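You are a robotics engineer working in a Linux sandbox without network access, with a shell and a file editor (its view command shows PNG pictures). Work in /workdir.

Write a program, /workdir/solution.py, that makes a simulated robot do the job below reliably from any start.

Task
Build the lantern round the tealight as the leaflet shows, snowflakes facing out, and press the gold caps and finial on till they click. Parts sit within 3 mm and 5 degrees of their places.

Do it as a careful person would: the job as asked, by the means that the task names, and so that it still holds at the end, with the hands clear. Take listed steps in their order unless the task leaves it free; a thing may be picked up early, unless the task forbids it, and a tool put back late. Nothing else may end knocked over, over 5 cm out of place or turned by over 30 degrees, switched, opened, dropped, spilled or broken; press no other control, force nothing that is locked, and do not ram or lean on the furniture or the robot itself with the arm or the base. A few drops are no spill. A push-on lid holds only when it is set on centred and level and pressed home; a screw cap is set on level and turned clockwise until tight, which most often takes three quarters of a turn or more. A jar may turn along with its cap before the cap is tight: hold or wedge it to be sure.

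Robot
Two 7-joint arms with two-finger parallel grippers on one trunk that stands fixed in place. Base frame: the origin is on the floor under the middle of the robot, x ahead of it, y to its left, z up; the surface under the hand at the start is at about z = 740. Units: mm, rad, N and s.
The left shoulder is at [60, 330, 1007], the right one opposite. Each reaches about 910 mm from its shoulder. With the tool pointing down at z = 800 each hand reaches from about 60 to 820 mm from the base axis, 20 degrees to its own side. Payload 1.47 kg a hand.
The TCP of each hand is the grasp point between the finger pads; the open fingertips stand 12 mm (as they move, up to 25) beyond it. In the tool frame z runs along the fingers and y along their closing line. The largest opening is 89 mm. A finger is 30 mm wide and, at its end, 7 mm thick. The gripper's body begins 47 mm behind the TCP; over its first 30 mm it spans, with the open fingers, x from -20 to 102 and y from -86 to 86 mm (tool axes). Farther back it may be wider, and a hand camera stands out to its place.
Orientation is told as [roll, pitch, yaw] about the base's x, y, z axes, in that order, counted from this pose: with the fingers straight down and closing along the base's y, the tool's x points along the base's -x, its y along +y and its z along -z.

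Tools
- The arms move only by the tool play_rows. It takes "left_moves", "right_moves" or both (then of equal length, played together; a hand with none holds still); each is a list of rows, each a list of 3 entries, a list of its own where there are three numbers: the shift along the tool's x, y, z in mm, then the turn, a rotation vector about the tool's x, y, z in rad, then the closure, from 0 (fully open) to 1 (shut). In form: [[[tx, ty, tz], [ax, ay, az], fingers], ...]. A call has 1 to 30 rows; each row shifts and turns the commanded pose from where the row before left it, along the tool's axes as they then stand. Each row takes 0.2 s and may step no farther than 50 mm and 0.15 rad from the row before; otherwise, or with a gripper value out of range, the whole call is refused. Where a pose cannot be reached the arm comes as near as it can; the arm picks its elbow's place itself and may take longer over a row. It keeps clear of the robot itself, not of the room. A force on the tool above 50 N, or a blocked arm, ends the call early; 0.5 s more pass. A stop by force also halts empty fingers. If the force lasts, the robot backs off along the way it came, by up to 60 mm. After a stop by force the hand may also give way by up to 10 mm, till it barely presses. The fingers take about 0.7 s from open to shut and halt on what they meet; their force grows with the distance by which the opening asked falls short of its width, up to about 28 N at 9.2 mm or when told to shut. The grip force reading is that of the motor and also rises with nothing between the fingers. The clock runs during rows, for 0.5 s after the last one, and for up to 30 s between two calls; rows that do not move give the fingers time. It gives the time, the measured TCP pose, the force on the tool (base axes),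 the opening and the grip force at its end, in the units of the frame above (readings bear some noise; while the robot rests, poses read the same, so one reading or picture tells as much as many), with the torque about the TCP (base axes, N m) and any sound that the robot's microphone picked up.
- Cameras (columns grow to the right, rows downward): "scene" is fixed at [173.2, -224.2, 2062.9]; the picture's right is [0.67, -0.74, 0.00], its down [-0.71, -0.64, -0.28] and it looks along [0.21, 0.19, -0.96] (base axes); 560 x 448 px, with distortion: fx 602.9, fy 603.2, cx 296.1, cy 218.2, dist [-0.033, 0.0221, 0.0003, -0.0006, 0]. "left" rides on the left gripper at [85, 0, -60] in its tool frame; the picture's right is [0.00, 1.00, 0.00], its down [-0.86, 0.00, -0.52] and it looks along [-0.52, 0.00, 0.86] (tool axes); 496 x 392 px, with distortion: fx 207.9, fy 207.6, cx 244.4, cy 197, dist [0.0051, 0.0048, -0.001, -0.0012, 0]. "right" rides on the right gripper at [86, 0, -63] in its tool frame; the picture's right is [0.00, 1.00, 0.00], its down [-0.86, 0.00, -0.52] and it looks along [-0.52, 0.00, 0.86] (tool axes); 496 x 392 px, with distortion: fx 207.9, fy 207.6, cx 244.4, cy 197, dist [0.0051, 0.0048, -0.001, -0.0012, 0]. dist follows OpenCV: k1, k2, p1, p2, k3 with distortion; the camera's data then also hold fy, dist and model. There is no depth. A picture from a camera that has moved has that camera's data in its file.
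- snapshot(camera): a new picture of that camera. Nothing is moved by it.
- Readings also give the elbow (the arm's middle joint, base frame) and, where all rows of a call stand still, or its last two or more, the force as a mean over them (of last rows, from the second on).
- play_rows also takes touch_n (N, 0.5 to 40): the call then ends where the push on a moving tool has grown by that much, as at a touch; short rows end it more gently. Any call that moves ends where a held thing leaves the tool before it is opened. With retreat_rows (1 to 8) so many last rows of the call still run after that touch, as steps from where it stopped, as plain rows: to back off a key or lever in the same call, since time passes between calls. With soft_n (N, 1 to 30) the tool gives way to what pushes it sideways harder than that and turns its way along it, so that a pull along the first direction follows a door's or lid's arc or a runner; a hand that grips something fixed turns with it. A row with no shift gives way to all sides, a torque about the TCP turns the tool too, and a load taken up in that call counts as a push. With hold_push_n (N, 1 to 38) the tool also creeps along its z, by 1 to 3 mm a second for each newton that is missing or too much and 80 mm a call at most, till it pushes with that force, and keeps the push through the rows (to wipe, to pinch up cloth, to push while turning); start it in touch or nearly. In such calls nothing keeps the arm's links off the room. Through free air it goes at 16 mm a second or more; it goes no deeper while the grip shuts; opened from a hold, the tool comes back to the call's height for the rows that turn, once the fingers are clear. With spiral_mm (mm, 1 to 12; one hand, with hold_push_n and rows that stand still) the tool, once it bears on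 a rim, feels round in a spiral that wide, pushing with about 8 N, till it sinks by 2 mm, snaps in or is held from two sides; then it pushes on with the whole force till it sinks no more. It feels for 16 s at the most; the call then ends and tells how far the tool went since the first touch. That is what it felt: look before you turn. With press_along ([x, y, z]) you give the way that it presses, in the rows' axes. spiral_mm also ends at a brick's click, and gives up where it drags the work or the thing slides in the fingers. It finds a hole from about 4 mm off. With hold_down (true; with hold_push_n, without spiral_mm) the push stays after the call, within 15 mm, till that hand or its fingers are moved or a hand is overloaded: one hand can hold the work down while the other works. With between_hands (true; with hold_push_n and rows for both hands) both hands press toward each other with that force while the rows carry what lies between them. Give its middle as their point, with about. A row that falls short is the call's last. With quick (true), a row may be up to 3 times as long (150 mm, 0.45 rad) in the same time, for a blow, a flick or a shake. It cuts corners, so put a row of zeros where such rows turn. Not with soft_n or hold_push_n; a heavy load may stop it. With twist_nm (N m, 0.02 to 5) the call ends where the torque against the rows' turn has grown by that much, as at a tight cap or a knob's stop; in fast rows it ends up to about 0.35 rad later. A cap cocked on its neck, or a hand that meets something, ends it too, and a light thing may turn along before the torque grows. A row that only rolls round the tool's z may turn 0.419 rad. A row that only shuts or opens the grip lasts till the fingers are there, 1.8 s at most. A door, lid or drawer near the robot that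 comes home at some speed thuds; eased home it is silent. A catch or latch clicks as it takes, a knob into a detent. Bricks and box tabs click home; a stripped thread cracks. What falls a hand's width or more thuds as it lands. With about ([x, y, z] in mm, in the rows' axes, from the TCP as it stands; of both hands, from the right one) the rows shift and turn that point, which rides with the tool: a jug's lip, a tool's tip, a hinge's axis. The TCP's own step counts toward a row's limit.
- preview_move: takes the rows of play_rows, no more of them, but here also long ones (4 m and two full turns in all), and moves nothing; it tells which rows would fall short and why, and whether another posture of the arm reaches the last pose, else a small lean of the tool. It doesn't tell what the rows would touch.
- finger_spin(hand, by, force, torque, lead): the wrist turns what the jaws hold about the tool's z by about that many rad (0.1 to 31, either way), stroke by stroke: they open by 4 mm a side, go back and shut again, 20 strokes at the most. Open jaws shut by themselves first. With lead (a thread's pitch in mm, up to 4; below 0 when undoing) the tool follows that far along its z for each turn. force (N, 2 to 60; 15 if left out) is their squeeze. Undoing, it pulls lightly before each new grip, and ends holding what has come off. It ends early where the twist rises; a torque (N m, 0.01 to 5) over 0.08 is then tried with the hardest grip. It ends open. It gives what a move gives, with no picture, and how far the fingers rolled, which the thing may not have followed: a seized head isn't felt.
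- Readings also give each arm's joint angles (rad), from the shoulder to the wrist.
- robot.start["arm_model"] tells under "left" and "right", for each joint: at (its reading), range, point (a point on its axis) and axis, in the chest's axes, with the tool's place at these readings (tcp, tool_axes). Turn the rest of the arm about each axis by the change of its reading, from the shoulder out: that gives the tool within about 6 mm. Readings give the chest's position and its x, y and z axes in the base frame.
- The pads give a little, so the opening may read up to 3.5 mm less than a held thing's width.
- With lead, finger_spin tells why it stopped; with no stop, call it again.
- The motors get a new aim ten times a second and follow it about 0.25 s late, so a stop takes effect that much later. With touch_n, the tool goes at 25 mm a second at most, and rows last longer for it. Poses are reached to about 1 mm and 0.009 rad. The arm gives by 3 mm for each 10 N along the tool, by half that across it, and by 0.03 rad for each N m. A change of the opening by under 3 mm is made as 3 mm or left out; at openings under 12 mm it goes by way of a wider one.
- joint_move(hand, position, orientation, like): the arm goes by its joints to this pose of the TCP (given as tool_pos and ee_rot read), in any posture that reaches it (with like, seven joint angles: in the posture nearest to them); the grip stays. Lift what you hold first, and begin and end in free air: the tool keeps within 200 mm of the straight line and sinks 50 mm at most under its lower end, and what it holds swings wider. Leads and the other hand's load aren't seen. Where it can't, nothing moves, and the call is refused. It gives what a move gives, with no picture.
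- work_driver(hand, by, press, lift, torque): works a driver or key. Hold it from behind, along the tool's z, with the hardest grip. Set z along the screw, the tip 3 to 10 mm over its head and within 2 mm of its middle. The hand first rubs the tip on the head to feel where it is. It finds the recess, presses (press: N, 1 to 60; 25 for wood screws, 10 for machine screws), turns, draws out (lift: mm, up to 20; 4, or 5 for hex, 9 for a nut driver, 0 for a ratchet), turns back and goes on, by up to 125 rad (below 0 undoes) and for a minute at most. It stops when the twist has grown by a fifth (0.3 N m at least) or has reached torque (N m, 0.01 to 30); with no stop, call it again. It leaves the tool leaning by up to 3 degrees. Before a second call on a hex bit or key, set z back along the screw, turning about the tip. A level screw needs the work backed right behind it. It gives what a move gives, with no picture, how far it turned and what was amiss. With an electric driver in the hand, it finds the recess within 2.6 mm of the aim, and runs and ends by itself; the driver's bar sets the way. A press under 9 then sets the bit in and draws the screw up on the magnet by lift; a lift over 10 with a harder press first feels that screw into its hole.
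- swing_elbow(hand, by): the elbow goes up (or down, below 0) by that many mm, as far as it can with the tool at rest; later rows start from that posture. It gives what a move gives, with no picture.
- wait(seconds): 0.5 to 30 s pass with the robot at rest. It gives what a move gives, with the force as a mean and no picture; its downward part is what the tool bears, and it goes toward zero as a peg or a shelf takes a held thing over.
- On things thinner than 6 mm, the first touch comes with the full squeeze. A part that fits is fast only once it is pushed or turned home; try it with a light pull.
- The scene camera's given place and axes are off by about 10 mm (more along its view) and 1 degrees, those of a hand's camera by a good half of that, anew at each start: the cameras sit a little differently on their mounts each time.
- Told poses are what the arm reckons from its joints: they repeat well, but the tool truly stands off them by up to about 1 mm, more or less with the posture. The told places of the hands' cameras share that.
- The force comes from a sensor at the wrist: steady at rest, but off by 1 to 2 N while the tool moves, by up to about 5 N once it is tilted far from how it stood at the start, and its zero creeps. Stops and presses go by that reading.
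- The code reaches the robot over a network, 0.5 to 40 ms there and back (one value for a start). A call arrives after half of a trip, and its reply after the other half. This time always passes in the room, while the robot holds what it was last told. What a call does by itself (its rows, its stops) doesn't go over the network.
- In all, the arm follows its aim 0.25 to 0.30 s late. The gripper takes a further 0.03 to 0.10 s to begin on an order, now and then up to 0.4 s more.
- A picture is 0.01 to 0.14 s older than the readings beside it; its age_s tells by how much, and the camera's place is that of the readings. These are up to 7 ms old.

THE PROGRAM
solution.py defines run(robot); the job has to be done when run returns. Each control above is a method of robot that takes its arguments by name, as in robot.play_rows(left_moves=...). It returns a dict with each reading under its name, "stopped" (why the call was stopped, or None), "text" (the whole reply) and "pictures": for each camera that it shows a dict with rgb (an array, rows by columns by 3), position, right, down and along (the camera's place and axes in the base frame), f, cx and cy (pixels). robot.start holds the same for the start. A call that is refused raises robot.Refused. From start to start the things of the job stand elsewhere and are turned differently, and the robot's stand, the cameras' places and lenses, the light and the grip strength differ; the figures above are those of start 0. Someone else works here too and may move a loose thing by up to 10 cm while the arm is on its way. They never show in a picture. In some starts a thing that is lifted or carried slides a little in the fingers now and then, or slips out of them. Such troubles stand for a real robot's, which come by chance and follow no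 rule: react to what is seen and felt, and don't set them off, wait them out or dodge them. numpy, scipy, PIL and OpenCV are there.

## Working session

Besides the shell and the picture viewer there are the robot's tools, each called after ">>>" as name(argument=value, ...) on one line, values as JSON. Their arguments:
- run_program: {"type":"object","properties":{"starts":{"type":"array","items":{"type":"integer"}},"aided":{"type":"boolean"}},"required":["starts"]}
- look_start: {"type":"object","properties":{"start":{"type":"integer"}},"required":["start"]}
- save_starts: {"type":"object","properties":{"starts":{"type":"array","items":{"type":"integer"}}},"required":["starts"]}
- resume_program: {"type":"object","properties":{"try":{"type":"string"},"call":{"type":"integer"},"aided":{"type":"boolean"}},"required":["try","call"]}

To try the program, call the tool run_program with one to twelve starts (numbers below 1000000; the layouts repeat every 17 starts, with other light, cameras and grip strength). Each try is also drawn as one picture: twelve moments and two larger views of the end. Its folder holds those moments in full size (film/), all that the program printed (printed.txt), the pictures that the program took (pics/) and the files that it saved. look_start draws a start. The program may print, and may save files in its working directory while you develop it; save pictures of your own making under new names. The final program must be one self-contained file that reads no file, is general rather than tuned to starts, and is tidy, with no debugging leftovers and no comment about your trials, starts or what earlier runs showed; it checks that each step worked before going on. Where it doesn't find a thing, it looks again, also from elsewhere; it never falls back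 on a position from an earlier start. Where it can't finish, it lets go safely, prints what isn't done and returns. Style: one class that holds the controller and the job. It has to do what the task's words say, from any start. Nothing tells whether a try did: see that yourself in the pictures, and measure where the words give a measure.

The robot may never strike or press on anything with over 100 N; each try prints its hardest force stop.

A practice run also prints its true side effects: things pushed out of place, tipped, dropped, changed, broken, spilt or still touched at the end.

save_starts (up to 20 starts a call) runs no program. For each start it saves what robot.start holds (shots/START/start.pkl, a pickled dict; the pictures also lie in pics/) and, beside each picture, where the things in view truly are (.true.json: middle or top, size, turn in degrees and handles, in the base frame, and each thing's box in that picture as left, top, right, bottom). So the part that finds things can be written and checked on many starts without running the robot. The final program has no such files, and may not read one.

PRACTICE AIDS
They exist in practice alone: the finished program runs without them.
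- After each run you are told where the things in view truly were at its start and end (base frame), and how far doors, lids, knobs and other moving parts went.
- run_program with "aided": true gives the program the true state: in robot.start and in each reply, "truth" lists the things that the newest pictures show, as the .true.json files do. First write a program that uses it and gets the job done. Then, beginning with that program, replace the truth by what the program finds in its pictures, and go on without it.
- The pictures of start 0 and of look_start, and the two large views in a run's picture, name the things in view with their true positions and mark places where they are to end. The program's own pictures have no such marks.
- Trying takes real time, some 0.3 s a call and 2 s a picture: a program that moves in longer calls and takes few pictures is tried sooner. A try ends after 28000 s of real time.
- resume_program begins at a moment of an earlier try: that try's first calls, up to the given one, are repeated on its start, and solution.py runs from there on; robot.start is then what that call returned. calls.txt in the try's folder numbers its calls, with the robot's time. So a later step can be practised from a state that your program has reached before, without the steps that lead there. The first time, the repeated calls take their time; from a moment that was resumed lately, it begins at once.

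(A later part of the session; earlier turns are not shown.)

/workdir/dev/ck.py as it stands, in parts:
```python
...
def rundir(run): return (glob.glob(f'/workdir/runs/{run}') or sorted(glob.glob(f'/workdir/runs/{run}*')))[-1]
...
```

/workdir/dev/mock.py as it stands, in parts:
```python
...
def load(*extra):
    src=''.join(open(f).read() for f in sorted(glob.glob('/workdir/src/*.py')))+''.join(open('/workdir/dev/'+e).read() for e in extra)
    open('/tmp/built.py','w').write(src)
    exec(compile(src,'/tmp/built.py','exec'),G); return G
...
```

```bash
cd /workdir; cat src/80_planning.py; sed -n 278,335p src/85_skills.py; cat dev/devlib.py dev/full.py dev/ck.py
```

```text
    # ------------------------------------------------------------ choosing grasps

    def rate(self, hand, part, tools, width, rise):
        """Costs of tool poses on a part, for coming along the fingers and for lifting it so high."""
        fixed = np.concatenate([self.things([part]), grown(self.other(hand).parked, 25)])
        cost = np.zeros(len(tools))
        closed, opened = (hand_boxes(width and min(width + more, WIDEST)) for more in (3, SPARE))
        near = np.minimum(8, lowest(tools[:, None] @ closed[[1, 6, -1]]) - self.mat.pose[2, 3])
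        live = np.flatnonzero(near > 1.1)
        for boxes, lift, back in ([(closed[[2, 7]], 0, 0)] + [(opened, 0, back) for back in np.linspace(0, BACK, 5)]
                                  + [(closed, lift, 0) for lift in np.linspace(0, rise, int(rise / 15) + 2)]):
            moved = up(lift) @ withdrawn(part.kind, tools, back)
            near[live] = np.minimum(near[live], clearance(moved[live, None] @ boxes, fixed, 8))
            live = live[near[live] > 1.1]
            if len(boxes) > 2 and (lift, back) in ((0, 0), (0, BACK), (rise, 0)):
                joints, strain = postures(hand.arm, moved[live])
                cost[live] += strain / 2 + abs(joints - self.reading(hand, "joint angles")).sum(1) / 40
                live = live[np.isfinite(strain)]
        result = np.full(len(tools), np.inf)
        result[live] = cost[live] + (8 - near[live]) / 5
        return result

    def rate_grasps(self, hand, part, places, rise):
        """Costs of each of a part's grasps at each of these poses of it."""
        kind = part.kind
        tools = places @ kind.tools[:, None]
        cost = np.zeros(tools.shape[:2])
        for width in np.unique(kind.widths):
            alike = np.broadcast_to(kind.widths[:, None] == width, cost.shape)
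            cost[alike] = self.rate(hand, part, tools[alike], width, rise)
        return cost

    def blind(self, hand, part, tools):
        """At which of these tool poses something hides a part from the camera of the coming hand."""
        eyes = (withdrawn(part.kind, tools, BACK) @ inv(hand.camera.pose))[:, :3, 3]
        spots = (tools @ up(15))[:, :3, 3]
        lines = beam(eyes, spots + 0.12 * (eyes - spots), 6)
        return clearance(lines[:, None], self.things([part], furniture=False), 1) < 0

    def best_goal(self, hand, goals, rise, extra=0.0):
        """Which of these poses the held part is best brought to; None if to none of them."""
        cost = extra + self.rate(hand, hand.part, goals @ inv(hand.hold), hand.width, rise)
        return cost.argmin() if np.isfinite(cost).any() else None

    def free_spots(self, part):
        """Free places on the mat that both arms reach well, the best first."""
        spots = apply(self.mat.pose, np.array(list(product(
            np.arange(-130, 131, 20), np.arange(-300, 301, 20), [MAT_THICKNESS]))))
        room = clearance((pose(spots) @ box(1, 1, (1, 60)))[:, None], self.things([part], furniture=False), 90)
        cost, chosen = norm(spots[:, :2] - (430, 0), axis=1) / 5 - room, []
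        for _ in range(3):
            chosen.append(spots[cost.argmin()])
            cost[norm(spots - chosen[-1], axis=1) < 70] = np.inf
        return pose(chosen)

    def fit_together(self, kind, tool, width):
        """For each of a part's symmetries, which grasps leave room for a hand that has it by this tool pose."""
        other = np.concatenate([tool @ up(-back) @ hand_boxes(min(width + SPARE, WIDEST)) for back in (0, 25)])
        tools = kind.symmetry[:, None] @ kind.tools
        fits = np.tile(kind.widths == kind.widths[0], (len(tools), 1))
        for back in (0, 25):
            coming = (tools[fits] @ up(-back))[:, None] @ hand_boxes(kind.widths[0] + SPARE)
            fits[fits] = clearance(coming, other, 4) > 3
        return fits

    def onward(self, part, seat, detours):
        """For each hand and grasp, the cost of getting a part from there to its seat."""
        kind = part.kind
        goals = self.base.pose @ seat @ kind.symmetry
        cost = np.array([self.rate_grasps(hand, part, goals, kind.entry + HOVER).min(1) for hand in self.hands])
        if detours and kind is not PANEL:
            upright = self.free_spots(part)[0] @ round_about(8) @ kind.rests[0]
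            staged = np.array([self.rate_grasps(hand, part, upright, LIFT).min(1) for hand in self.hands])
            cost = np.minimum(cost, np.minimum(8 + staged, 30))
        if detours and kind in PASSABLE:
            if kind.name not in self.pairs:
                self.pairs[kind.name] = [self.fit_together(kind, grasp.tool, grasp.width).any(0)
                                         for grasp in kind.grasps]
            for _ in range(3):
                passed = np.where(self.pairs[kind.name], (cost + kind.costs)[::-1, None], np.inf)
                cost = np.minimum(cost, 9 + passed.min(2))
        return cost + kind.costs

    def choose(self, parts, seat):
        """The best hand, part and grasp for a seat, or None.

        Where no plain grasp leads straight there, detours count too, and fingers that come a
        little askew: the part lines up with them as they shut. In a stand it can only lean, on its foot.
        """
        kind = parts[0].kind
        pivots, skew = (kind.tools @ up(fingertip(kind.widths) - 7))[:, None, None], 0.06
        if kind in (POST, PANEL) and any(part.pose[2, 2] > 0.99 for part in parts):
            pivots[:], skew = EYE, 0.02
        for detours in (False, True):
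            skews = np.array([0] + both(skew, 2 * skew) * detours)
            shifts = kind.symmetry[:, None] @ pivots @ pose(turn=np.outer(skews, (1, 0, 0))) @ inv(pivots)
            shifts = shifts.reshape(len(pivots), -1, 4, 4)
            onward, choices = self.onward(parts[0], seat, detours), []
            for hand, part in product(self.hands, parts):
                cost = (self.rate_grasps(hand, part, part.pose @ shifts, LIFT)
                        + np.tile(40 * abs(skews), len(kind.symmetry)) + onward[int(hand is self.hands[1]), :, None])
                cost[np.outer(kind.widths, np.tile(abs(skews), len(kind.symmetry))) > 3.5] = np.inf
                possible = np.isfinite(cost)
                tools = (part.pose @ shifts @ kind.tools[:, None])[possible]
                cost[possible] += 4 * self.blind(hand, part, tools)
                for failed in self.failed_grasps if len(tools) else ():
                    distance, angle = apart(failed, tools)
                    cost[possible] += 6 * np.exp(-distance / 30 - angle / 0.5)
                grasp, shift = np.unravel_index(cost.argmin(), cost.shape)
                choices.append(Record(cost=cost[grasp, shift], hand=hand, part=part, shift=shifts[grasp, shift],
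                                      hold=inv(kind.tools[grasp]), width=kind.widths[grasp]))
            choice = min(choices, key=lambda choice: choice.cost)
            if choice.cost < (np.inf if detours else 12):
                self.log("choice", kind.name, choice.hand.name, choice.cost, choice.part.pose[:3, 3], "z", (choice.part.pose @ choice.shift @ inv(choice.hold))[:3, 2], "detour" * detours)
                return choice
        return None

    def slide(self, part, way):
        """How far a part is best pushed in a direction, and how much that gains in room and in being within grasp."""
        kind, steps = part.kind, np.arange(0, 131, 10)
        others = np.concatenate([self.things([part], furniture=False), self.clutter])
        others = others[len(self.holders) * (kind is ROOF):]
        places = pose(np.outer(steps, way)) @ part.pose
        slid = up(1) @ places[:, None] @ kind.boxes
        gaps = clearance(slid, np.concatenate([others, self.mat.pose @ MAT.boxes]))
        inset = (MAT_HALF - abs((inv(self.mat.pose) @ places @ pose(kind.middle))[:, :2, 3])).min(1)
        safe = (inset > min(30, inset[0] - 12)) | (way[0] > -0.1 and inset[0] < 0)
        count = np.cumprod(safe & (gaps > min(gaps[0], 0) - 8)).sum()
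        gain = (clearance(slid, others, 30 + kind.radius) - steps * (0.1 + 0.1 * way[0]))[:count]
        alike = kind.symmetry[::len(kind.symmetry) // 12 + 1]
        for at in range(2, count, 2):
            if any(np.isfinite(self.rate_grasps(hand, part, places[at] @ alike, 0)).any() for hand in self.hands):
                gain[at:at + 2] += 25
        return steps[gain.argmax()], gain.max()

    def pushes(self, part):
        """Ways to push a part to where it has more room: a cost, the shut fingers' start, and their shift."""
        middle, points = apply(part.pose, part.kind.middle), apply(part.pose, part.kind.shape.points)
        leans = pose(turn=[(0, 0, 0)] + [turn[:3, 0] * lean for turn in round_about(4) for lean in (0.3, 0.6, 0.9)])
        turns = (leans[:, None] @ round_about(4) @ DOWN @ up(-fingertip(0))).reshape(-1, 4, 4)
        shut = hand_boxes(0)
        turns = up(-lowest(turns[:, None] @ shut[[1, 2, 6, 7]])) @ turns
        for heading in round_about(16):
            way, side = heading[:3, 0], heading[:3, 1]
            length, gain = self.slide(part, way)
            across = (points - middle) @ side
            for share, gap in product([0] + both(0.7) * int(across.max() > 25), (22, 13)) if length else ():
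                aside = share * across.max()
                behind = min(points[abs(across - aside) < 12], key=lambda point: point @ way)
                spot = middle + side * aside + way * ((behind - middle) @ way - gap)
                spot[2] = max(behind[2] - 7, self.ground(spot) + 1.5)
                tools, shift = pose(spot) @ heading @ turns, way * (max(12, length * (1 - abs(share))) + gap - 7)
                coming = np.concatenate([tools[:, None] @ up(-back) @ shut for back in (0, 20, 40)], 1)
                tools = tools[clearance(coming, part.pose @ part.kind.boxes) > 2]
                tools = tools[clearance(tools[:, None] @ shut, self.things([part], furniture=False), 2) > 1]
                for hand in self.hands if len(tools) else ():
                    line = pose(np.linspace(0 * shift, shift, 8))[:, None] @ tools
                    cost = self.rate(hand, part, line.reshape(-1, 4, 4), 0, 15).reshape(8, -1).max(0)
                    cost += 3 * (1 + tools[:, 2, 2]) + abs(tools[:, :3, 0] @ way) + 6 * abs(share) - (gain + gap) / 6
                    yield cost.min() + self.chance.random(), hand, tools[cost.argmin()], shift

    def meeting(self, giver, hold):
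        """A pose of the held part, low over a free spot, at which the other hand can take it in that hold."""
        taker = self.other(giver)
        fingers = [inv(giver.hold)[:3, 2], inv(hold)[:3, 2]][::1 if giver is self.hands[0] else -1]
        above, left = -unit(fingers[0] + fingers[1]), unit(fingers[1] - fingers[0])
        level = pose(turn=Rotation.from_matrix([np.cross(left, above), left, above]).as_rotvec())
        places = np.array([spot @ pose((40, 0, height)) @ yawed(yaw) @ pitched(pitch) @ pose(turn=(roll, 0, 0))
                           for spot, height, yaw, pitch, roll in product(
                               self.free_spots(giver.part), (120, 170, 230, 300),
                               [0] + both(0.5, 1), (-1, -0.5, 0), [0] + both(0.4))])
        cost, bodies = places[:, 2, 3] / 50, []
        places = places @ level @ pose(-giver.part.kind.middle)
        for hand, held in ((giver, giver.hold), (taker, hold)):
            cost += postures(hand.arm, places @ inv(held) @ up(-BACK))[1]
            joints, strain = postures(hand.arm, places @ inv(held))
            bodies.append(arm_boxes(hand.arm, joints, self.carried(hand)))
            cost += strain + abs(joints - self.reading(hand, "joint angles")).sum(1) / 10
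            cost += np.where(clearance(bodies[-1], self.things(), 30) > 25, 0, np.inf)
        for first, second in (bodies, bodies[::-1]):
            cost += np.where(clearance(first[:, -2:], second, 40) > 35, 0, np.inf)
        return places[cost.argmin()] if np.isfinite(cost).any() else None

        trials = [trial(pads @ pose((x, 0, z), (0, turn, 0)) @ inv(pads) @ hand.hold, 1.8, 0.01 + abs(turn) / 3, (5, 3))
                  for x, z, turn in product([0] + both(4, 8), (0, 4, 8, 12, 17), [0] + both(0.08, 0.22))
                  if turn == 0 or abs(x) + z < 9]
        if kind in (POST, PANEL) and max(each.share for each in trials) < kind.seen + 0.1:
            pivots = pose([(x, 0, fingertip(hand.width) - 3) for x in [0] + both(12)])
            trials += [trial(pivot @ turn @ inv(pivot) @ hand.hold, 3, 0.1, (9, 5, 3))
                       for pivot, turn in product(pivots, pitched(both(0.4, 0.6, 0.8, 1.0, 1.25, 1.5)))]
        trials = [trial(each.hold, 0.7, 0.015, (3, 2, 2)) for each in sorted(trials, key=lambda each: -each.merit)[:3]]
        best = max([trial(hand.hold, 0.5, 0.01, (5, 3, 2, 2))] + trials, key=lambda each: each.merit)
        change = inv(pads) @ best.hold @ inv(hand.hold) @ pads  #dev
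        first = trial(hand.hold, 0.5, 0.01, (5, 3, 2, 2)).share; trial(best.hold, 0.005, 0.0001, (2,))  #dev
        self.log("measure", len(views), first, best.share, "SLID" * int(norm(change[:3, 3]) > 2.5), "grip", change[::2, 3], round(turn_of(change)[1] * 1000), sights=sights)
        moved = norm(apply(best.hold, kind.shape.points) - apply(hand.hold, kind.shape.points), axis=1).max()
        sure = moved < 2.5 and best.share > kind.seen - 0.1
        if sure or final:
            hand.hold = best.hold
        return Record(base=base, sure=sure and standing > 0.6)

    def lower(self, hand, depth, stride, push):
        """Goes straight down till the hand pushes that hard; tells whether it went all the way."""
        return self.move(hand, [up(-depth) @ hand.aim], stride, touch_n=push)

    def height(self, hand, goal):
        """How far the held part is over its goal."""
        return (self.tool(hand) @ hand.hold - goal)[2, 3]

    def enter(self, hand, goal, patient):
        """Feels for the way in, always at the likeliest spot that no touch has ruled out."""
        kind, rim = hand.part.kind, 0
        spots = np.array(list(product(np.arange(-4, 4.1, 0.5), np.arange(-4, 4.1, 0.5), [0])))
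        chance = np.exp(-norm(spots, axis=1) ** 2 / 3)
        fits = norm(spots[:, None] - spots, axis=2) < kind.play
        for attempt in range(8 if patient else 3):
            mouth = pose(spots[(fits @ chance).argmax()] + (0, 0, kind.entry + rim + 2.5)) @ goal @ inv(hand.hold)
            self.move(hand, [up(0.5 if attempt else HOVER - 3) @ mouth], 8)
            if attempt or self.move(hand, [mouth], 2.5, touch_n=3.5):
                self.settle(hand, mouth, hand.hold[:3, 3])
                self.lower(hand, min(kind.entry, 7) + rim + 2.5, 1, 3.5)
            offset = (self.tool(hand) @ hand.hold - goal)[:3, 3] - (0, 0, kind.entry)
            self.log("entered", offset, self.reading(hand, "wrist_force"))
            if offset[2] < -3:
                return True
            chance[norm((spots - offset)[:, :2], axis=1) < kind.play] *= 0.15
            rim = max(0, offset[2])
            self.move(hand, [up(3) @ hand.aim])
            if rim > 2.5 and not patient:
                break
        return False

    def slide_home(self, hand, goal):
        """Slides a part that has found its way in down to its seat; tells whether it got there.

        A panel may have slid along the fingers unseen, and so arrives early.
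        """
        for push in (4, 9):
            if self.height(hand, goal) > 12:
                self.lower(hand, self.height(hand, goal) - 5, 5, push + 3)

import pickle,os,time as _time,traceback
np.set_printoptions(precision=1,suppress=True,linewidth=200)
_KINDS={k.name:k for k in (MAT,BASE,TEALIGHT,POST,PANEL,FRAME,CAP,ROOF,FINIAL)}
class _P(pickle.Pickler):
    def persistent_id(s,o):
        if isinstance(o,Record) and any(o is k for k in _KINDS.values()): return o.name
class _U(pickle.Unpickler):
    def persistent_load(s,p): return _KINDS[p]
class Proxy:
    def __init__(s,r,b): s.r=r; s.b=b; s.n=0; s.start=r.start; s.Refused=r.Refused; s.f=open('trace.txt','w')
    def __getattr__(s,name):
        fn=getattr(s.r,name)
        def call(**k):
            s.n+=1; r=fn(**k); s.last=r; s.b.note(r)
            h='left' if 'left_moves' in k or k.get('hand')=='left' else 'right'
            extra={a:v for a,v in k.items() if not a.endswith('_moves')}
            if name=='snapshot': s.f.write(f"{s.n} snap {k['camera']}\n")
            elif h+'_tool_pos' in r:
                s.f.write(f"{s.n} t{r['time']:.1f} {name} {h} {len(k.get(h+'_moves',[]))} {extra} {r[h+'_tool_pos']} F{r[h+'_wrist_force']} w{r[h+'_grip_width']} {r['stopped'] or ''} {r.get('sound') or ''}\n")
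            s.f.flush(); return r
        return call
def _drawn(sights,half=75,sc=2,tag=''):
    v=sights[0].view; U=[];S=[]
    for s in sights:
        T=chained(s.chain); sh=outline(v,s.shape,T,s.covers)
        U.append(project(v,apply(T,s.shape.points[sh]))); sup=getattr(s,'support',[])
        S.append(sup if len(sup)==len(sh) else np.full(len(sh),2))
    s=sights[0]; P=project(v,apply(chained(s.chain),s.shape.points)); c=(P.min(0)+P.max(0))/2
    half=int(np.clip((P.max(0)-P.min(0)).max()*0.5+25,50,190)); sc=300/(2*half)
    c=np.clip(np.round(c),0,[495,391]).astype(int); U=np.vstack(U); S=np.hstack(S)
    im=np.pad((255*v.image.clip(0,1)**(0.75/2.2)).astype(np.uint8),((half,half),(half,half),(0,0)))[c[1]:c[1]+2*half,c[0]:c[0]+2*half]
    im=cv2.resize(im,(300,300),interpolation=cv2.INTER_CUBIC)
    for u,ok in zip((U-c+half+0.5)*sc-0.5,S):
        if abs(u).max()<999: cv2.circle(im,tuple(np.round(u*16).astype(int).tolist()),12,[(255,0,0),(0,255,0),(255,255,0)][int(ok)],-1,cv2.LINE_AA,4)
    cv2.putText(im,str(tag),(4,14),0,0.45,(255,255,0),1)
    return im
class Dev(LanternBuilder):
    def __init__(s,r):
        s.truth={}; s.logf=open('log.txt','w'); s.t0=_time.time(); s.k=0
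        for d in ('ck','ov','vw'): os.makedirs(d,exist_ok=True)
        p=Proxy(r,s)
        if r.start['time']>0:
            d=_U(open(open('/workdir/dev/resume.txt').read().strip(),'rb')).load()
            p.n=d.pop('calls'); s.__dict__.update(d); s.robot=p; s.state=r.start; s.resumed=True
        else:
            super().__init__(p); s.note(r.start); s.resumed=False
    def note(s,r):
        for t in r.get('truth') or []:
            s.truth[(t['name'],)+tuple(np.round(np.array(t['centre'])/12))]=t
    def dump(s):
        d={k:v for k,v in s.__dict__.items() if k not in('robot','logf','t0','resumed')}; d['calls']=s.robot.n
        d['state']={k:v for k,v in s.state.items() if k!='pictures'}
        return d
    def checkpoint(s,tag):
        _P(open(f'ck/{s.robot.n}.pkl','wb')).dump(s.dump()); s.log('== CK',tag,f"t{s.state['time']:.0f} real{_time.time()-s.t0:.0f}")
    def take_stock(s):
        if not s.resumed: super().take_stock(); s.checkpoint('stock')
    def pull_base(s):
        if s.loose(TEALIGHT): super().pull_base()
    def clear_round(s):
        if s.loose(TEALIGHT): super().clear_round()
    def install(s,kind,seat): super().install(kind,seat); s.checkpoint(kind.name)
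    def look(s,hand):
        v=super().look(hand); v.n=s.robot.n; d=s.dump()
        d={k:x for k,x in d.items() if k not in('views','truth')}
        _P(open(f'vw/{v.n}.pkl','wb')).dump(dict(b=d,hand=hand.name,pic=s.robot.last['pictures'][hand.name],truth=s.robot.last.get('truth')))
        return v
    def log(s,*a,sights=None):
        s.logf.write(f'{s.robot.n} '+' '.join(f'{x:.2f}' if isinstance(x,float) else str(x) for x in a)+'\n'); s.logf.flush()
        if sights:
            for v in {id(x.view):x.view for x in sights}.values():
                s.k+=1; cv2.imwrite(f'ov/{v.n:04d}_{s.k}.png',_drawn([x for x in sights if x.view is v],tag=f'{v.n} {a[0]} {v.hand.name}')[...,::-1])
def run(robot):
    b=Dev(robot)
    try: b.run()
    except Exception: b.log(traceback.format_exc()); raise
    b.log('END',f"t{b.state['time']:.0f} real{_time.time()-b.t0:.0f}")
from data import *
import data
load('devlib.py','truth.py'); globals().update({k:v for k,v in G.items() if not k.startswith('__')})
class NoRobot:
    n=0
    def snapshot(s,camera): return {'pictures':{camera:s.pic}}
def _mk(d):
    b=LanternBuilder.__new__(LanternBuilder); b.__dict__.update(d); b.robot=NoRobot(); b.log=lambda *a,**k:print(*a); return b
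def rundir(run): return (glob.glob(f'/workdir/runs/{run}') or sorted(glob.glob(f'/workdir/runs/{run}*')))[-1]
def ck(run,n): return _mk(G['_U'](open(f'{rundir(run)}/ck/{n}.pkl','rb')).load())
def vw(run,n,b=None):
    d=G['_U'](open(f'{rundir(run)}/vw/{n}.pkl','rb')).load()
    if b is None: b=_mk(d['b'])
    keep=b.state; b.state=d['b']['state']; b.robot.pic=d['pic']; v=b.look(b.hands[d['hand']=='right']); v.rgb=d['pic']['rgb']; v.truth=d['truth']; v.n=n; b.state=keep
    return b,v
```

```bash
cd /workdir/dev; cat > jb.py <<'E'
from ck import *
import sys,glob,os
for r in sorted(glob.glob('/workdir/runs/047_*')+glob.glob('/workdir/runs/046_*')):
    ns=sorted(int(os.path.basename(f)[:-4]) for f in glob.glob(r+'/vw/*.pkl'))
    if not ns: continue
    J={'left':[], 'right':[]}
    for n in ns[::3]:
        d=G['_U'](open(f'{r}/vw/{n}.pkl','rb')).load()
        for h in J: J[h].append(d['b']['state'][h+'_joint angles'])
    print(os.path.basename(r),[ (h, np.round(np.array(J[h])[0,[0,2]],2).tolist(), 'max|J3|',float(np.round(abs(np.array(J[h])[:,2]).max(),2)), 'frac>1.5', float(np.round((abs(np.array(J[h])[:,2])>1.5).mean(),2))) for h in J])
E
python3 jb.py
```

```text
047_start119 [('left', [-0.23, -0.13], 'max|J3|', 0.57, 'frac>1.5', 0.0), ('right', [0.68, -0.11], 'max|J3|', 0.68, 'frac>1.5', 0.0)]
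047_start120 [('left', [-0.32, -0.08], 'max|J3|', 0.69, 'frac>1.5', 0.0), ('right', [0.74, -0.16], 'max|J3|', 0.75, 'frac>1.5', 0.0)]
047_start121 [('left', [-0.64, 0.12], 'max|J3|', 0.62, 'frac>1.5', 0.0), ('right', [0.88, -0.3], 'max|J3|', 0.84, 'frac>1.5', 0.0)]
047_start122 [('left', [-0.24, -0.13], 'max|J3|', 0.49, 'frac>1.5', 0.0), ('right', [0.48, 0.08], 'max|J3|', 1.43, 'frac>1.5', 0.0)]
047_start123 [('left', [-0.33, -0.07], 'max|J3|', 0.68, 'frac>1.5', 0.0), ('right', [1.55, -0.9], 'max|J3|', 0.9, 'frac>1.5', 0.0)]
047_start124 [('left', [-0.0, -0.27], 'max|J3|', 0.65, 'frac>1.5', 0.0), ('right', [0.74, -0.17], 'max|J3|', 0.72, 'frac>1.5', 0.0)]
047_start126 [('left', [-0.12, -0.2], 'max|J3|', 1.12, 'frac>1.5', 0.0), ('right', [0.97, -0.38], 'max|J3|', 0.88, 'frac>1.5', 0.0)]
047_start127 [('left', [-0.24, -0.13], 'max|J3|', 0.46, 'frac>1.5', 0.0), ('right', [0.96, -0.38], 'max|J3|', 1.01, 'frac>1.5', 0.0)]
047_start128 [('left', [-0.19, -0.16], 'max|J3|', 0.81, 'frac>1.5', 0.0), ('right', [0.73, -0.15], 'max|J3|', 0.73, 'frac>1.5', 0.0)]
047_start130 [('left', [-0.0, -0.27], 'max|J3|', 0.7, 'frac>1.5', 0.0), ('right', [0.58, -0.01], 'max|J3|', 0.79, 'frac>1.5', 0.0)]
047_start132 [('left', [-0.31, -0.08], 'max|J3|', 0.3, 'frac>1.5', 0.0), ('right', [2.32, -1.96], 'max|J3|', 2.84, 'frac>1.5', 1.0)]
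047_start133 [('left', [-0.18, -0.16], 'max|J3|', 2.6, 'frac>1.5', 0.07), ('right', [1.01, -0.42], 'max|J3|', 1.48, 'frac>1.5', 0.0)]
```

```bash
cd /workdir; ls runs | tail -30; cat src/75_finding.py | sed -n 1,400p | grep -n "def " ; grep -n "def " src/70_seeing.py
```

```text
040_start69
041_start69
042_start69
043_start69
044_start101
044_start103
044_start111
044_start113
044_start86
044_start88
044_start89
044_start92
044_start93
044_start94
044_start95
044_start96
045_start93
046_start93
047_start119
047_start120
047_start121
047_start122
047_start123
047_start124
047_start126
047_start127
047_start128
047_start130
047_start132
047_start133
4:    def on_mat(self, points, margin=0.0):
7:    def ground(self, point):
11:    def nearest(self, views, point, count):
17:    def find_leaflet(self, views):
32:    def map_room(self, views, height):
47:    def candidates(self, kind, rests, maps, count, beyond=0):
57:    def free(self, part):
63:    def resting(self, part):
72:    def best_fit(self, kind, starts, views):
82:    def look_closer(self, point, distances, count=3):
90:    def find(self, kind, maps, count, beyond):
108:    def greenness(self, panel, views):
119:    def face_snowflakes(self, panel, views):
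128:    def identify(self, guesses, views, shift, turn, tint=2.0):
133:        def trial(kind, start, reaches):
149:    def shake_fit(self, part, views, tint):
160:    def look_over(self, part, distances, count=3):
167:    def identify_gold(self, place, views):
180:    def find_gold(self, maps):
195:    def best_stray(self, kind, views, middle, half):
203:    def find_fallen(self, kind, views, area):
219:    def calibrate(self, shift):
243:    def take_stock(self):
265:    def loose(self, kind):
268:    def missing(self, kind):
272:    def lose(self, part):
280:    def unexplained(self, views, kind):
295:    def at_seat(self, kind, seat, views, enough):
305:    def area(self, spot=None):
312:    def search_views(self, kind, views, area):
331:    def search(self, kind):
3:    def look(self, hand):
16:    def sight(self, view, shape, chain, without=()):
22:    def viewpoints(self, hand, target, distances, pitches=(-0.3, 0.0, 0.25, 0.5)):
34:    def survey(self, hand, shift=0):
45:    def circle(self, hand, target, distances, count):
67:    def refine(self, part, views, shift, turn, reaches=(6, 4, 3, 2, 2)):
```

```bash
cd /workdir/dev; cat > jb2.py <<'E'
from ck import *
import sys,glob,os
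r=rundir(sys.argv[1]); h=sys.argv[2]
ns=sorted(int(os.path.basename(f)[:-4]) for f in glob.glob(r+'/vw/*.pkl'))
last=None
for n in ns:
    d=G['_U'](open(f'{r}/vw/{n}.pkl','rb')).load()
    s=d['b']['state']; j=np.array(s[h+'_joint angles'])
    if last is None or abs(j-last).max()>0.15:
        if abs(j[2])>float(sys.argv[3]) or last is None: print(n, np.round(j,2).tolist(), s[h+'_tool_pos'], s[h+'_elbow'])
    last=j
E
python3 jb2.py 047_start132 right 0 | head -30; python3 jb2.py 047_start133 left 0.7; python3 - <<'E'
import pickle,glob
for f in sorted(glob.glob('/workdir/shots/*/start.pkl'), key=lambda f:int(f.split('/')[-2])):
    s=pickle.load(open(f,'rb'))
    print(f.split('/')[-2], s['left_joint angles'][:3], s['right_joint angles'][:3], s['right_tool_pos'], s['left_tool_pos'])
E
```

```text
4 [2.32, 0.33, -1.96, 1.8, 0.3, 1.48, -1.26] [440.5, -89.6, 1084.9] [44.1, -242.0, 1290.9]
7 [2.53, -0.38, -2.16, 1.39, -0.31, 1.53, -1.22] [599.4, -250.6, 1084.3] [195.0, -372.1, 1269.0]
9 [2.81, -0.5, -2.18, 1.24, -0.4, 1.6, 2.13] [599.8, -150.0, 1085.4] [231.0, -344.0, 1251.1]
12 [2.35, 0.35, -2.58, 2.0, 0.19, 1.45, 1.29] [450.4, -370.6, 1085.3] [38.0, -267.9, 1297.0]
15 [2.2, 0.81, -2.84, 2.31, 0.22, 1.61, -0.73] [290.3, -440.1, 1089.9] [-31.8, -177.1, 1245.0]
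38 [3.0, -0.75, -2.09, 1.54, -1.12, 1.41, -2.06] [611.8, -64.4, 917.1] [283.1, -316.2, 1203.0]
41 [2.92, -1.14, -2.07, 0.85, -0.68, 1.6, -1.86] [693.9, -154.0, 893.8] [340.1, -344.9, 1108.1]
44 [2.71, -0.46, -2.36, 1.88, -0.3, 0.72, -0.32] [626.6, -152.9, 893.6] [224.0, -365.2, 1252.9]
47 [3.04, -0.57, -2.27, 1.68, -0.97, 1.2, -0.41] [603.9, -71.6, 918.4] [249.9, -308.9, 1234.9]
50 [3.02, -0.8, -2.08, 1.46, -1.11, 1.47, 1.04] [616.0, -63.8, 917.6] [292.0, -312.0, 1193.3]
53 [2.88, -0.78, -2.11, 1.55, -0.96, 1.26, 1.77] [626.6, -86.6, 894.0] [288.0, -344.0, 1197.1]
56 [2.78, -1.05, -2.17, 0.95, -0.35, 1.5, 2.36] [693.5, -186.8, 918.1] [325.9, -385.9, 1127.9]
59 [2.2, -0.18, -2.34, 2.31, 0.43, 0.85, 1.96] [488.2, -314.2, 842.5] [142.8, -380.1, 1287.9]
61 [2.56, 0.06, -2.17, 2.55, -0.55, 0.76, 1.16] [419.5, -257.9, 826.8] [93.8, -300.0, 1301.0]
63 [2.27, -0.59, -2.15, 1.91, -0.4, 1.39, -0.52] [481.3, -330.2, 841.0] [213.9, -444.9, 1234.0]
66 [2.49, -0.76, -2.51, 1.48, -0.21, 1.31, -0.79] [613.1, -390.4, 835.1] [264.1, -445.1, 1190.9]
69 [2.67, -0.45, -2.41, 2.04, -0.91, 0.98, 1.17] [571.9, -300.1, 826.3] [220.0, -372.1, 1253.9]
71 [2.39, -0.71, -2.44, 1.63, 0.0, 1.03, 2.25] [640.3, -356.6, 843.5] [244.9, -457.0, 1202.0]
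74 [2.27, -0.33, -2.51, 2.1, 0.3, 0.93, 1.96] [527.0, -376.4, 843.2] [170.9, -413.9, 1270.1]
76 [2.44, -0.05, -2.25, 2.48, -0.72, 0.74, 1.11] [460.9, -320.7, 826.5] [123.0, -329.9, 1298.0]
78 [2.33, -0.68, -2.28, 1.7, -0.46, 1.48, -0.63] [521.3, -392.5, 841.1] [234.9, -454.9, 1211.9]
81 [2.06, -0.14, -2.61, 2.3, 0.4, 0.98, -0.08] [431.8, -473.4, 840.1] [124.0, -394.0, 1291.1]
83 [2.28, -0.08, -2.33, 2.37, -0.61, 0.95, 0.03] [443.3, -431.6, 844.0] [127.9, -351.0, 1295.8]
85 [2.51, -0.51, -2.54, 1.86, -0.41, 1.32, 2.08] [503.6, -412.1, 826.4] [223.0, -413.1, 1242.1]
87 [2.04, -0.09, -2.3, 2.37, 0.36, 0.71, 1.42] [491.9, -401.3, 847.9] [122.9, -367.9, 1295.2]
89 [2.38, -0.34, -2.3, 2.11, -0.53, 1.14, 1.18] [485.7, -366.9, 837.1] [181.8, -392.0, 1270.9]
91 [2.02, -0.73, -2.12, 1.77, -0.45, 1.44, -0.37] [497.7, -444.8, 841.0] [194.1, -504.0, 1207.9]
94 [2.05, -0.17, -2.63, 2.29, 0.37, 0.97, -0.09] [429.1, -484.2, 832.8] [127.1, -401.9, 1288.0]
96 [2.4, -0.1, -2.48, 2.38, -0.64, 0.93, 0.04] [442.9, -441.2, 835.1] [134.0, -354.1, 1294.0]
98 [2.48, -0.51, -2.54, 1.88, -0.43, 1.29, 2.07] [500.3, -422.4, 818.4] [221.0, -418.0, 1240.9]
4 [-0.18, -0.77, -0.16, 2.32, -0.11, 1.59, -0.3] [290.2, 440.0, 1089.2] [-104.9, 307.9, 1254.1]
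92 [0.5, 0.34, 0.75, 2.32, -1.7, 1.19, -0.67] [383.5, -67.1, 864.2] [160.1, 233.9, 1269.8]
212 [0.42, 0.12, 0.71, 2.25, -1.55, 1.0, -0.93] [429.2, -68.5, 958.3] [114.0, 268.1, 1292.8]
483 [0.27, 0.88, 0.87, 1.61, -0.35, 0.95, -1.48] [359.7, -190.6, 809.6] [287.0, 226.0, 1168.1]
508 [-1.2, -0.94, 2.1, 1.59, 0.57, 1.06, 1.34] [337.4, -202.4, 827.4] [10.0, 78.1, 1158.1]
516 [-2.44, -0.67, 2.59, 1.83, 1.78, 1.83, 0.74] [516.6, -48.3, 955.0] [243.2, 210.2, 1209.0]
522 [-2.33, -0.49, 2.58, 2.12, 1.97, 1.61, 0.64] [509.2, -46.8, 953.7] [201.8, 221.0, 1245.0]
544 [-2.56, 0.99, 2.6, 2.28, -0.46, 1.76, 0.16] [290.7, 441.0, 1090.4] [-109.0, 473.1, 1205.9]
0 [0.677, -0.29, -0.244] [1.435, -0.449, -0.894] [427.7, -177.1, 1001.9] [426.2, 180.2, 1082.3]
1 [0.248, 0.054, 0.271] [1.286, -0.784, -0.684] [375.8, -270.5, 1102.3] [491.9, 88.7, 1054.4]
2 [1.056, -0.353, -0.368] [1.513, -0.773, -0.883] [426.1, -279.0, 1102.2] [374.5, 114.7, 1096.5]
3 [0.698, -0.204, -0.017] [1.286, -0.74, -0.738] [387.9, -252.7, 1057.0] [386.3, 66.5, 1071.9]
4 [0.578, -0.117, -0.066] [-1.033, -0.628, 0.654] [401.5, -364.0, 1091.0] [448.6, 113.5, 1041.2]
5 [0.581, -0.195, 0.093] [1.395, -0.555, -0.845] [416.8, -201.3, 1025.7] [386.0, 63.8, 1085.9]
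6 [1.061, -0.367, -0.379] [1.323, -0.717, -0.712] [387.7, -251.7, 1101.3] [374.0, 116.2, 1073.3]
7 [1.058, -0.346, -0.375] [1.33, -0.665, -0.759] [399.5, -233.4, 1065.7] [375.6, 110.6, 1066.7]
8 [1.068, -0.496, -0.407] [1.419, -0.494, -0.853] [423.9, -186.0, 1031.9] [358.7, 157.0, 1089.5]
9 [0.693, -0.229, -0.03] [1.318, -0.314, -1.1] [496.7, -289.6, 1008.7] [383.7, 79.2, 1092.0]
10 [0.672, -0.314, -0.251] [1.511, -0.372, -0.906] [437.8, -151.1, 1049.7] [422.6, 189.2, 1073.3]
11 [0.339, 0.026, 0.169] [1.312, -0.723, -0.73] [389.4, -249.7, 1079.6] [484.4, 94.8, 1015.3]
12 [0.677, -0.298, -0.26] [1.37, -0.613, -0.75] [404.5, -224.5, 1102.4] [424.5, 183.6, 1026.3]
13 [0.716, -0.148, -0.209] [-1.061, -0.351, 0.782] [465.8, -387.6, 1054.1] [445.7, 124.7, 1054.2]
14 [1.063, -0.394, -0.384] [1.381, -0.572, -0.777] [412.5, -211.6, 1087.0] [370.7, 126.5, 1089.5]
15 [0.459, 0.058, 0.154] [1.185, -0.375, -0.995] [485.8, -320.2, 1041.3] [460.1, 51.0, 972.8]
16 [0.614, -0.473, -0.276] [0.822, -0.155, -0.318] [444.7, -128.3, 1018.7] [393.6, 243.5, 1083.4]
```

```bash
cd /workdir; cat src/70_seeing.py; sed -n 215,350p src/75_finding.py; cat dev/mock.py
```

```text
    # ------------------------------------------------------------ seeing

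    def look(self, hand):
        """Takes a picture with a hand's camera."""
        picture = self.robot.snapshot(camera=hand.name)["pictures"][hand.name]
        tool, opening = self.tool(hand), float(self.reading(hand, "grip_width"))
        near = np.concatenate([grown(finger_boxes(opening), 1.5), [box((-27, 35), 55, (-120, -46))]])
        return Record(
            image=(picture["rgb"] / np.float32(255)) ** np.float32(2.2), hand=hand, opening=opening,
            focal=np.array([picture["f"], picture.get("fy", picture["f"])]),
            centre=np.array([picture["cx"], picture["cy"]]), distortion=picture.get("dist", [0] * 5),
            bodies=np.concatenate([tool @ near, self.body(self.other(hand), load=False)]),
            loads=[(each.part, self.tool(each) @ each.hold @ each.part.kind.boxes) for each in self.hands if each.part],
            tool=tool, colours=None)

    def sight(self, view, shape, chain, without=()):
        """A shape to be fitted in a view, with all that may hide it."""
        loads = [boxes for part, boxes in view.loads if id(part) not in map(id, without)]
        covers = np.concatenate([view.bodies, self.things(without, furniture=False)] + loads)
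        return Record(view=view, shape=shape, chain=chain, covers=chained(world_chain(view)) @ covers)

    def viewpoints(self, hand, target, distances, pitches=(-0.3, 0.0, 0.25, 0.5)):
        """Tool poses from which a hand's camera faces a point, with their joints and costs."""
        turns = np.array([yawed(yaw) @ pose(turn=(roll, 0, 0)) @ pitched(pitch) @ DOWN
                          for yaw in np.arange(16) * np.pi / 8
                          for pitch in pitches for roll in (0, -0.35, 0.35)])
        aims = apply(inv(hand.camera.pose), np.outer(distances, (0, -0.2, 0.98)))
        tools = (pose(target) @ turns[:, None] @ pose(-aims)).reshape(-1, 4, 4)
        joints, strain = postures(hand.arm, tools)
        tools, joints, strain = (values[strain < 4] for values in (tools, joints, strain))
        gaps = clearance(arm_boxes(hand.arm, joints, self.carried(hand)), self.things(), 30)
        return tools[gaps > 25], joints[gaps > 25], strain[gaps > 25]

    def survey(self, hand, shift=0):
        """Pictures of a hand's half of the table from high up."""
        side, views = np.sign(hand.arm.points[0, 1]), []
        self.park(self.other(hand))
        for x, y, turn in ((440, 90, -1), (600, 250, -1), (600, 150, 1), (450, 370, 1)):
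            goal = pose((x - shift, (y + shift) * side, 1085)) @ yawed(-turn * side * np.pi / 2) @ DOWN
            with suppress(Trouble):
                self.travel(hand, goal)
                views.append(self.look(hand))
        return views

    def circle(self, hand, target, distances, count):
        """Pictures of a point with the hand turned as differently as its arm allows."""
        tools, joints, strain = self.viewpoints(hand, target, distances)
        if len(tools) < count:
            return []
        eyes = (tools @ inv(hand.camera.pose))[:, :3, 3]
        lines = beam(eyes, target + 28 * unit(eyes - target), 4)
        hidden = clearance(lines[:, None], self.things(furniture=False), 1) < 0
        cost = 0.15 * strain + norm(tools[:, :3, 3] - target, axis=1) / 400 + 0.7 * hidden
        chosen = [cost.argmin()]
        while len(chosen) < count:
            novelty = np.min([apart(tools[i], tools)[1] for i in chosen], 0)
            chosen.append((cost - np.minimum(novelty, 1.3)).argmin())
        chosen.sort(key=lambda i: -joints[i, 6] * np.sign(self.reading(hand, "joint angles")[6]))
        self.make_room(hand, tools[chosen])
        views = []
        for i in chosen:
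            with suppress(Trouble):
                self.travel(hand, tools[i])
                views.append(self.look(hand))
        return views

    def refine(self, part, views, shift, turn, reaches=(6, 4, 3, 2, 2)):
        """Fits a part that no hand holds to the views; returns the sights."""
        middle = pose(apply(part.pose, part.kind.middle))
        chain = [link(middle, shift, turn), link(inv(middle) @ part.pose)]
        sights = [self.sight(view, part.kind.shape, world_chain(view, 0.5 * (len(views) > 1)) + chain, [part])
                  for view in views]
        fit(sights, reaches)
        part.pose = chained(chain)
        return sights
                    part.pose = max(part.pose @ either_way_up(16, 1), key=lambda way: flame(close, way) + way[2, 2] / 3)
                self.parts.append(part)
                return

    def calibrate(self, shift):
        """Finds the base, and from it how each camera truly sits on its hand; returns the views."""
        left, right = self.hands
        views = self.survey(right, shift) + self.survey(left, shift)
        for hand in self.hands:
            hand.white = table_colour([view for view in views if view.hand is hand])
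        found = self.candidates(BASE, BASE.rests, self.map_room(views, TABLE_HEIGHT), 1)
        if not found:
            raise Trouble("the base is not to be seen")
        self.base = Record(kind=BASE, pose=found[0][0][0], seat=EYE)
        self.parts = [self.base]
        self.furniture = np.concatenate([self.furniture, [self.mat.pose @ box(*MAT_HALF, (0, 108))]])
        close = [view for hand in (left, right)
                 for view in self.circle(hand, self.base.pose[:3, 3] + (0, 0, 16), (215, 250, 290), 7)]
        sights = self.refine(self.base, close, (15, 15, 3), (0.001, 0.001, 0.1), (16, 12, 8, 6, 4, 3, 2, 2))
        self.log("base", self.base.pose[:3, 3], len(close), support(sights))
        if len(close) < 10 or support(sights) < 0.6:
            raise Trouble("the base is not seen well enough")
        for hand in self.hands:
            hand.camera = link(hand.camera.pose)
        for view in views:
            view.colours = None
        return views + close

    def take_stock(self):
        """Finds the room and the parts, and notes the stands that the posts and panels leave behind."""
        try:
            views = self.calibrate(0)
        except Trouble:
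            for hand in self.hands:
                hand.camera.pose = hand.camera.prior
            views = self.calibrate(40)
        maps = self.map_room(views, self.base.pose[2, 3] - MAT_THICKNESS)
        self.refine(self.mat, views, (4, 4, 0.2), (0.0005, 0.0005, 0.02), (4, 3, 2, 2))
        self.furniture = np.concatenate([self.furniture, self.mat.pose @ MAT.boxes])
        maps = ColourMaps(views, *self.area())
        for kind, count, beyond in ((FRAME, 1, 130), (ROOF, 1, 130), (TEALIGHT, 1, 130), (POST, 4, 0), (PANEL, 4, 0)):
            self.find(kind, maps, count, beyond)
        self.holders = np.concatenate([self.holders] + [part.pose @ part.kind.stand for part in self.parts
                                                        if part.kind in (POST, PANEL, FRAME)])
        for panel in self.loose(PANEL):
            self.face_snowflakes(panel, views)
        self.find_gold(maps)
        for kind, _ in STEPS:
            self.search(kind)

    def loose(self, kind):
        return [part for part in self.parts if part.kind is kind and part.seat is None]

    def missing(self, kind):
        """How many parts of a kind are not known to be anywhere."""
        return max(0, len(SEATS[kind.name]) - sum(part.kind is kind for part in self.parts))

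    def lose(self, part):
        """Forgets where a part is, but for where to start looking."""
        for hand in self.hands:
            if hand.part is part:
                part.pose, hand.part = self.tool(hand) @ hand.hold, None
        self.parts = [other for other in self.parts if other is not part]
        self.last_seen = apply(part.pose, part.kind.middle)

    def unexplained(self, views, kind):
        """The views without the colours of the room, and of known things that look like this kind."""
        alike = [grown(part.pose @ part.kind.boxes, 1.5) for part in self.parts
                 if set(kind.colours) & set(part.kind.colours)]
        alike = np.concatenate(alike + [grown(self.holders, 2)] * (kind is FRAME) + [self.holders[:0]])
        result = []
        for view in views:
            colours, beyond = colours_of(view).copy(), ~silhouette(view, grown(self.mat.pose @ MAT.boxes, -2))
            broad = cv2.morphologyEx(np.uint8(beyond & (colours != LIGHT)), cv2.MORPH_OPEN, np.ones((25, 25))) > 0
            room = silhouette(view, np.array(self.clutter)) | np.isin(colours, (LIGHT, WOOD))
            room |= broad & (colours == GREY)
            colours[(beyond & room | silhouette(view, alike)) & np.isin(colours, kind.colours)] = HIDDEN
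            result.append(Record(**{**vars(view), "colours": colours}))
        return result

    def at_seat(self, kind, seat, views, enough):
        """The part that the views show on a seat, or None."""
        goal, tint = self.base.pose @ seat, 2 * (kind in (CAP, FINIAL, TEALIGHT))
        (score, part), *raised = [self.identify([(kind, up(height) @ goal)], views, (0.5, 0.5, 1), 0.008, tint)
                                  for height in (0.5, 5, 10)]
        self.log("at seat", kind.name, float(score), part and (part.pose - goal)[:3, 3], [round(float(o), 2) for o, _ in raised])
        if score > max(enough, *(other - 0.1 for other, _ in raised)) and -5.5 < (part.pose - goal)[2, 3] < 3.4:
            return part
        return None

    def area(self, spot=None):
        """Middle and half sizes of the part of the table that lies round the mat, or round a spot."""
        low, high = self.mat.pose[:2, 3] - MAT_HALF - (50, 130), self.mat.pose[:2, 3] + MAT_HALF + 130
        if spot is not None:
            low, high = (np.clip(spot[:2].clip(low, high) + reach, low, high) for reach in (-150, 150))
        return (low + high) / 2, (high - low) / 2

    def search_views(self, kind, views, area):
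        """Looks for missing parts of a kind in pictures: on their seats, at rest as they come, then fallen."""
        for seat in SEATS[kind.name]:
            part = self.missing(kind) > 0 and not self.filled(kind, seat) and self.at_seat(kind, seat, views, 0.62)
            if part:
                if kind not in (CAP, FINIAL):
                    part.seat, part.pose = seat, self.base.pose @ seat
                self.parts.append(part)
        known = len(self.parts)
        if kind in (CAP, FINIAL):
            self.find_gold(ColourMaps(self.unexplained(views, kind), *area))
        elif self.missing(kind) > 0:
            plain = self.unexplained(views, kind) if kind in (POST, PANEL) else views
            self.find(kind, ColourMaps(plain, *area), self.missing(kind), 130 * (plain is views))
        if self.missing(kind) > 0:
            self.find_fallen(kind, views, area)
        for panel in self.parts[known:] * (kind is PANEL):
            self.face_snowflakes(panel, views)

    def search(self, kind):
        """Looks for missing parts of a kind: round where one was last, then all over the table."""
        spot, self.last_seen = self.last_seen, None
        if spot is not None:
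            spot[2] = (spot[2] + 2 * self.ground(spot)) / 3
            self.search_views(kind, self.look_closer(spot, (270, 320), 4), self.area(spot))
        for shift in (0,) if self.loose(kind) else (0, 40):
            if self.missing(kind):
                if shift and kind in (CAP, FINIAL):
                    self.parts = [part for part in self.parts if part.seat is not None or GOLD not in part.kind.colours]
                self.search_views(kind, [view for hand in self.hands for view in self.survey(hand, shift)], self.area())

import pickle,glob,json,numpy as np
np.set_printoptions(precision=2,suppress=True,linewidth=200)
G={}
def load(*extra):
    src=''.join(open(f).read() for f in sorted(glob.glob('/workdir/src/*.py')))+''.join(open('/workdir/dev/'+e).read() for e in extra)
    open('/tmp/built.py','w').write(src)
    exec(compile(src,'/tmp/built.py','exec'),G); return G
class Mock:
    class Refused(Exception): pass
    def __init__(s,k):
        s.start=pickle.load(open(f'/workdir/shots/{k}/start.pkl','rb')); s.st=dict(s.start); s.st.pop('pictures')
        s.arm={h:G['make_arm'](s.start['arm_model'][h],s.start) for h in('left','right')}
        s.T={h:G['pose'](s.st[h+'_tool_pos'],G['Rotation'].from_euler('xyz',s.st[h+'_ee_rot']).as_rotvec())@G['DOWN'] for h in s.arm}
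        s.minw={'left':0,'right':0}
    def play_rows(s,**k):
        for h in s.arm:
            rows=k.get(h+'_moves')
            if not rows: continue
            assert len(rows)<=30
            for t,r,g in rows:
                assert np.linalg.norm(t)<=50 and np.linalg.norm(r)<=0.15,(t,r)
                s.T[h]=s.T[h]@G['pose'](t,r); s.st['time']+=0.2
            s.st['time']+=0.5
            s.st[h+'_grip_width']=max(88.8*(1-g),s.minw[h]); s.st[h+'_tool_pos']=s.T[h][:3,3].tolist()
            s.st[h+'_ee_rot']=G['Rotation'].from_matrix((s.T[h]@G['DOWN'])[:3,:3]).as_euler('xyz').tolist()
            q,c=G['postures'](s.arm[h],s.T[h][None]); s.st[h+'_joint angles']=q[0].tolist(); s.st[h+'_elbow']=G['forward'](s.arm[h],q)[1][0,3].tolist()
        s.st=dict(s.st); return s.st
    def preview_move(s,**k): return {'text':'ok'}
    def swing_elbow(s,**k): return s.st
```

```bash
cd /workdir; grep -v "sight\|measure\|lantern" runs/047_start128/log.txt | awk '$1>=316' | cut -c1-200 | head -40; awk '$1>=316 && $1<=360' runs/047_start128/trace.txt | cut -c1-170
```

```text
316 == CK post t669 real1000
322 identify [ 715.4 -165.2  815.5] pos0/-24:0.79
322 identify [ 715.3 -165.2  815.7] pos0/-37:0.79
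322 identify [ 715.2 -165.3  822.8] pos0/-80:0.70
322 at seat post 0.79 [-0.3 -0.   1. ] [0.79, 0.7]
322 identify [623.7 -73.2 815.6] pos0/87:0.86
322 identify [623.7 -73.2 815.8] pos0/84:0.86
322 identify [623.8 -73.6 823.7] pos0/-56:0.72
322 at seat post 0.86 [ 0.  -0.2  1.2] [0.86, 0.72]
322 identify [715.6 -73.3 815.6] pos0/-17:0.86
322 identify [715.5 -73.3 815.8] pos0/-18:0.86
322 identify [715.6 -73.2 823.5] pos0/-35:0.71
322 at seat post 0.86 [-0.2 -0.1  1.2] [0.86, 0.71]
322 identify [ 624.  -165.5  815.7] pos0/-23:0.90
322 identify [ 624.2 -165.9  816.9] pos0/-40:0.87
322 identify [ 624.3 -165.8  824.2] pos0/-58:0.73
322 at seat post 0.90 [ 0.3 -0.4  1.2] [0.87, 0.73]
322 choice panel left 10.28 [688.3 154.8 748.1] z [ 0.  0. -1.] detour
329 width 2.00
329 lift [ 0.  0. -0.] [ 0.4 -0.3  0.6]
330 hand over left 0.72 [ 579.2 -263.4  954. ] [0.  0.9 0.5]
336 TROUBLE no clear way for the right arm
336 hand over left 1.24 [ 579.2 -263.3  953.9] [0.  0.9 0.5]
341 TROUBLE no clear way for the right arm
341 hand over left 1.24 [ 579.2 -263.3  953.9] [0.  0.9 0.5]
346 TROUBLE no clear way for the right arm
346 hand over left 1.24 [ 579.2 -263.3  953.8] [0.  0.9 0.5]
351 TROUBLE no clear way for the right arm
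351 hand over left 1.23 [ 579.2 -263.3  953.9] [0.  0.9 0.5]
356 TROUBLE no clear way for the right arm
360 set down [619.3  20.3 748.2] [0. 0. 1.] -0.35
364 END t753 real1130
316 t669.0 play_rows right 11 {'touch_n': 8} [624.2, -165.1, 913.8] F[-0.5, 0.5, 1.1] w32.4  
317 t670.9 play_rows right 6 {} [656.1, -92.1, 969.5] F[-0.7, 0.3, 2.2] w32.4  
318 snap right
319 t674.4 play_rows right 14 {} [637.2, -209.8, 937.8] F[0.4, 1.2, -0.4] w32.4  
320 snap right
321 t678.8 play_rows right 19 {} [672.2, -148.2, 969.2] F[-0.1, 0.7, 0.6] w32.4  
322 snap right
323 t686.0 play_rows left 2 {} [288.7, 438.3, 1091.3] F[0.3, -0.2, 0.6] w16.4  
324 t687.3 swing_elbow left 0 {'hand': 'left', 'by': 52.286167618182844} [289.2, 437.9, 1091.1] F[0.7, -0.4, 0.6] w16.4  
325 t691.3 play_rows left 17 {} [687.9, 154.8, 898.3] F[0.3, -0.2, 0.5] w16.4  
326 snap left
327 t694.2 play_rows left 11 {'touch_n': 5} [689.7, 155.3, 848.2] F[0.3, -0.3, 0.6] w16.4  
328 snap left
329 t695.5 play_rows left 2 {} [689.7, 155.3, 848.1] F[0.4, -0.3, 0.6] w2.0  
330 t698.1 play_rows left 10 {'touch_n': 9} [689.5, 155.5, 878.5] F[0.3, -0.3, 0.4] w2.0  
331 t702.0 play_rows right 15 {} [289.6, -440.2, 1089.0] F[-0.3, 0.6, 1.2] w32.4  
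332 t707.1 play_rows left 22 {} [579.4, -175.2, 1002.3] F[0.6, -0.2, 0.5] w2.0  
333 t712.2 play_rows right 22 {} [448.8, -199.4, 1056.6] F[0.7, 0.3, 2.7] w32.4  
334 snap left
335 snap right
336 t713.9 play_rows right 2 {} [449.6, -199.1, 1056.7] F[0.6, 0.4, 2.8] w16.4  
337 t715.6 play_rows left 3 {} [579.1, -175.3, 1002.5] F[0.5, -0.2, 0.4] w2.0  
338 t716.9 play_rows right 3 {} [448.2, -198.8, 1055.6] F[0.4, 0.2, 2.6] w16.4  
339 snap left
340 snap right
341 t718.4 play_rows right 2 {} [448.2, -198.8, 1055.7] F[0.2, 0.2, 2.5] w16.4  
342 t720.1 play_rows left 3 {} [579.0, -175.3, 1002.5] F[0.7, -0.1, 0.5] w2.0  
343 t721.4 play_rows right 3 {} [448.3, -198.8, 1055.7] F[0.3, 0.4, 2.5] w16.4  
344 snap left
345 snap right
346 t723.0 play_rows right 2 {} [448.3, -198.8, 1055.8] F[0.4, 0.5, 2.6] w16.4  
347 t724.7 play_rows left 3 {} [579.1, -175.3, 1002.5] F[0.7, -0.1, 0.5] w2.0  
348 t726.0 play_rows right 3 {} [448.3, -198.7, 1055.8] F[0.5, 0.6, 2.9] w16.4  
349 snap left
350 snap right
351 t727.6 play_rows right 2 {} [448.3, -198.7, 1055.8] F[0.4, 0.5, 2.9] w16.4  
352 t729.2 play_rows left 3 {} [579.4, -174.4, 1002.6] F[0.8, -0.1, 0.4] w2.0  
353 t730.5 play_rows right 3 {} [448.8, -199.5, 1055.8] F[0.3, 0.6, 2.4] w16.4  
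354 snap left
355 snap right
356 t732.0 play_rows right 2 {} [448.8, -199.5, 1055.8] F[0.3, 0.7, 2.4] w16.4  
357 t735.1 play_rows left 11 {} [620.3, 20.7, 879.3] F[0.5, -0.3, 0.5] w2.0  
358 snap left
359 t736.6 play_rows left 3 {} [620.3, 20.3, 858.6] F[0.8, -0.3, 0.6] w2.0  
360 t739.9 play_rows left 13 {'touch_n': 3} [619.6, 20.3, 848.5] F[0.6, -0.1, 1.1] w2.0 stopped in row 13 (left hand): the force on the tool changed by as much as was ask
```

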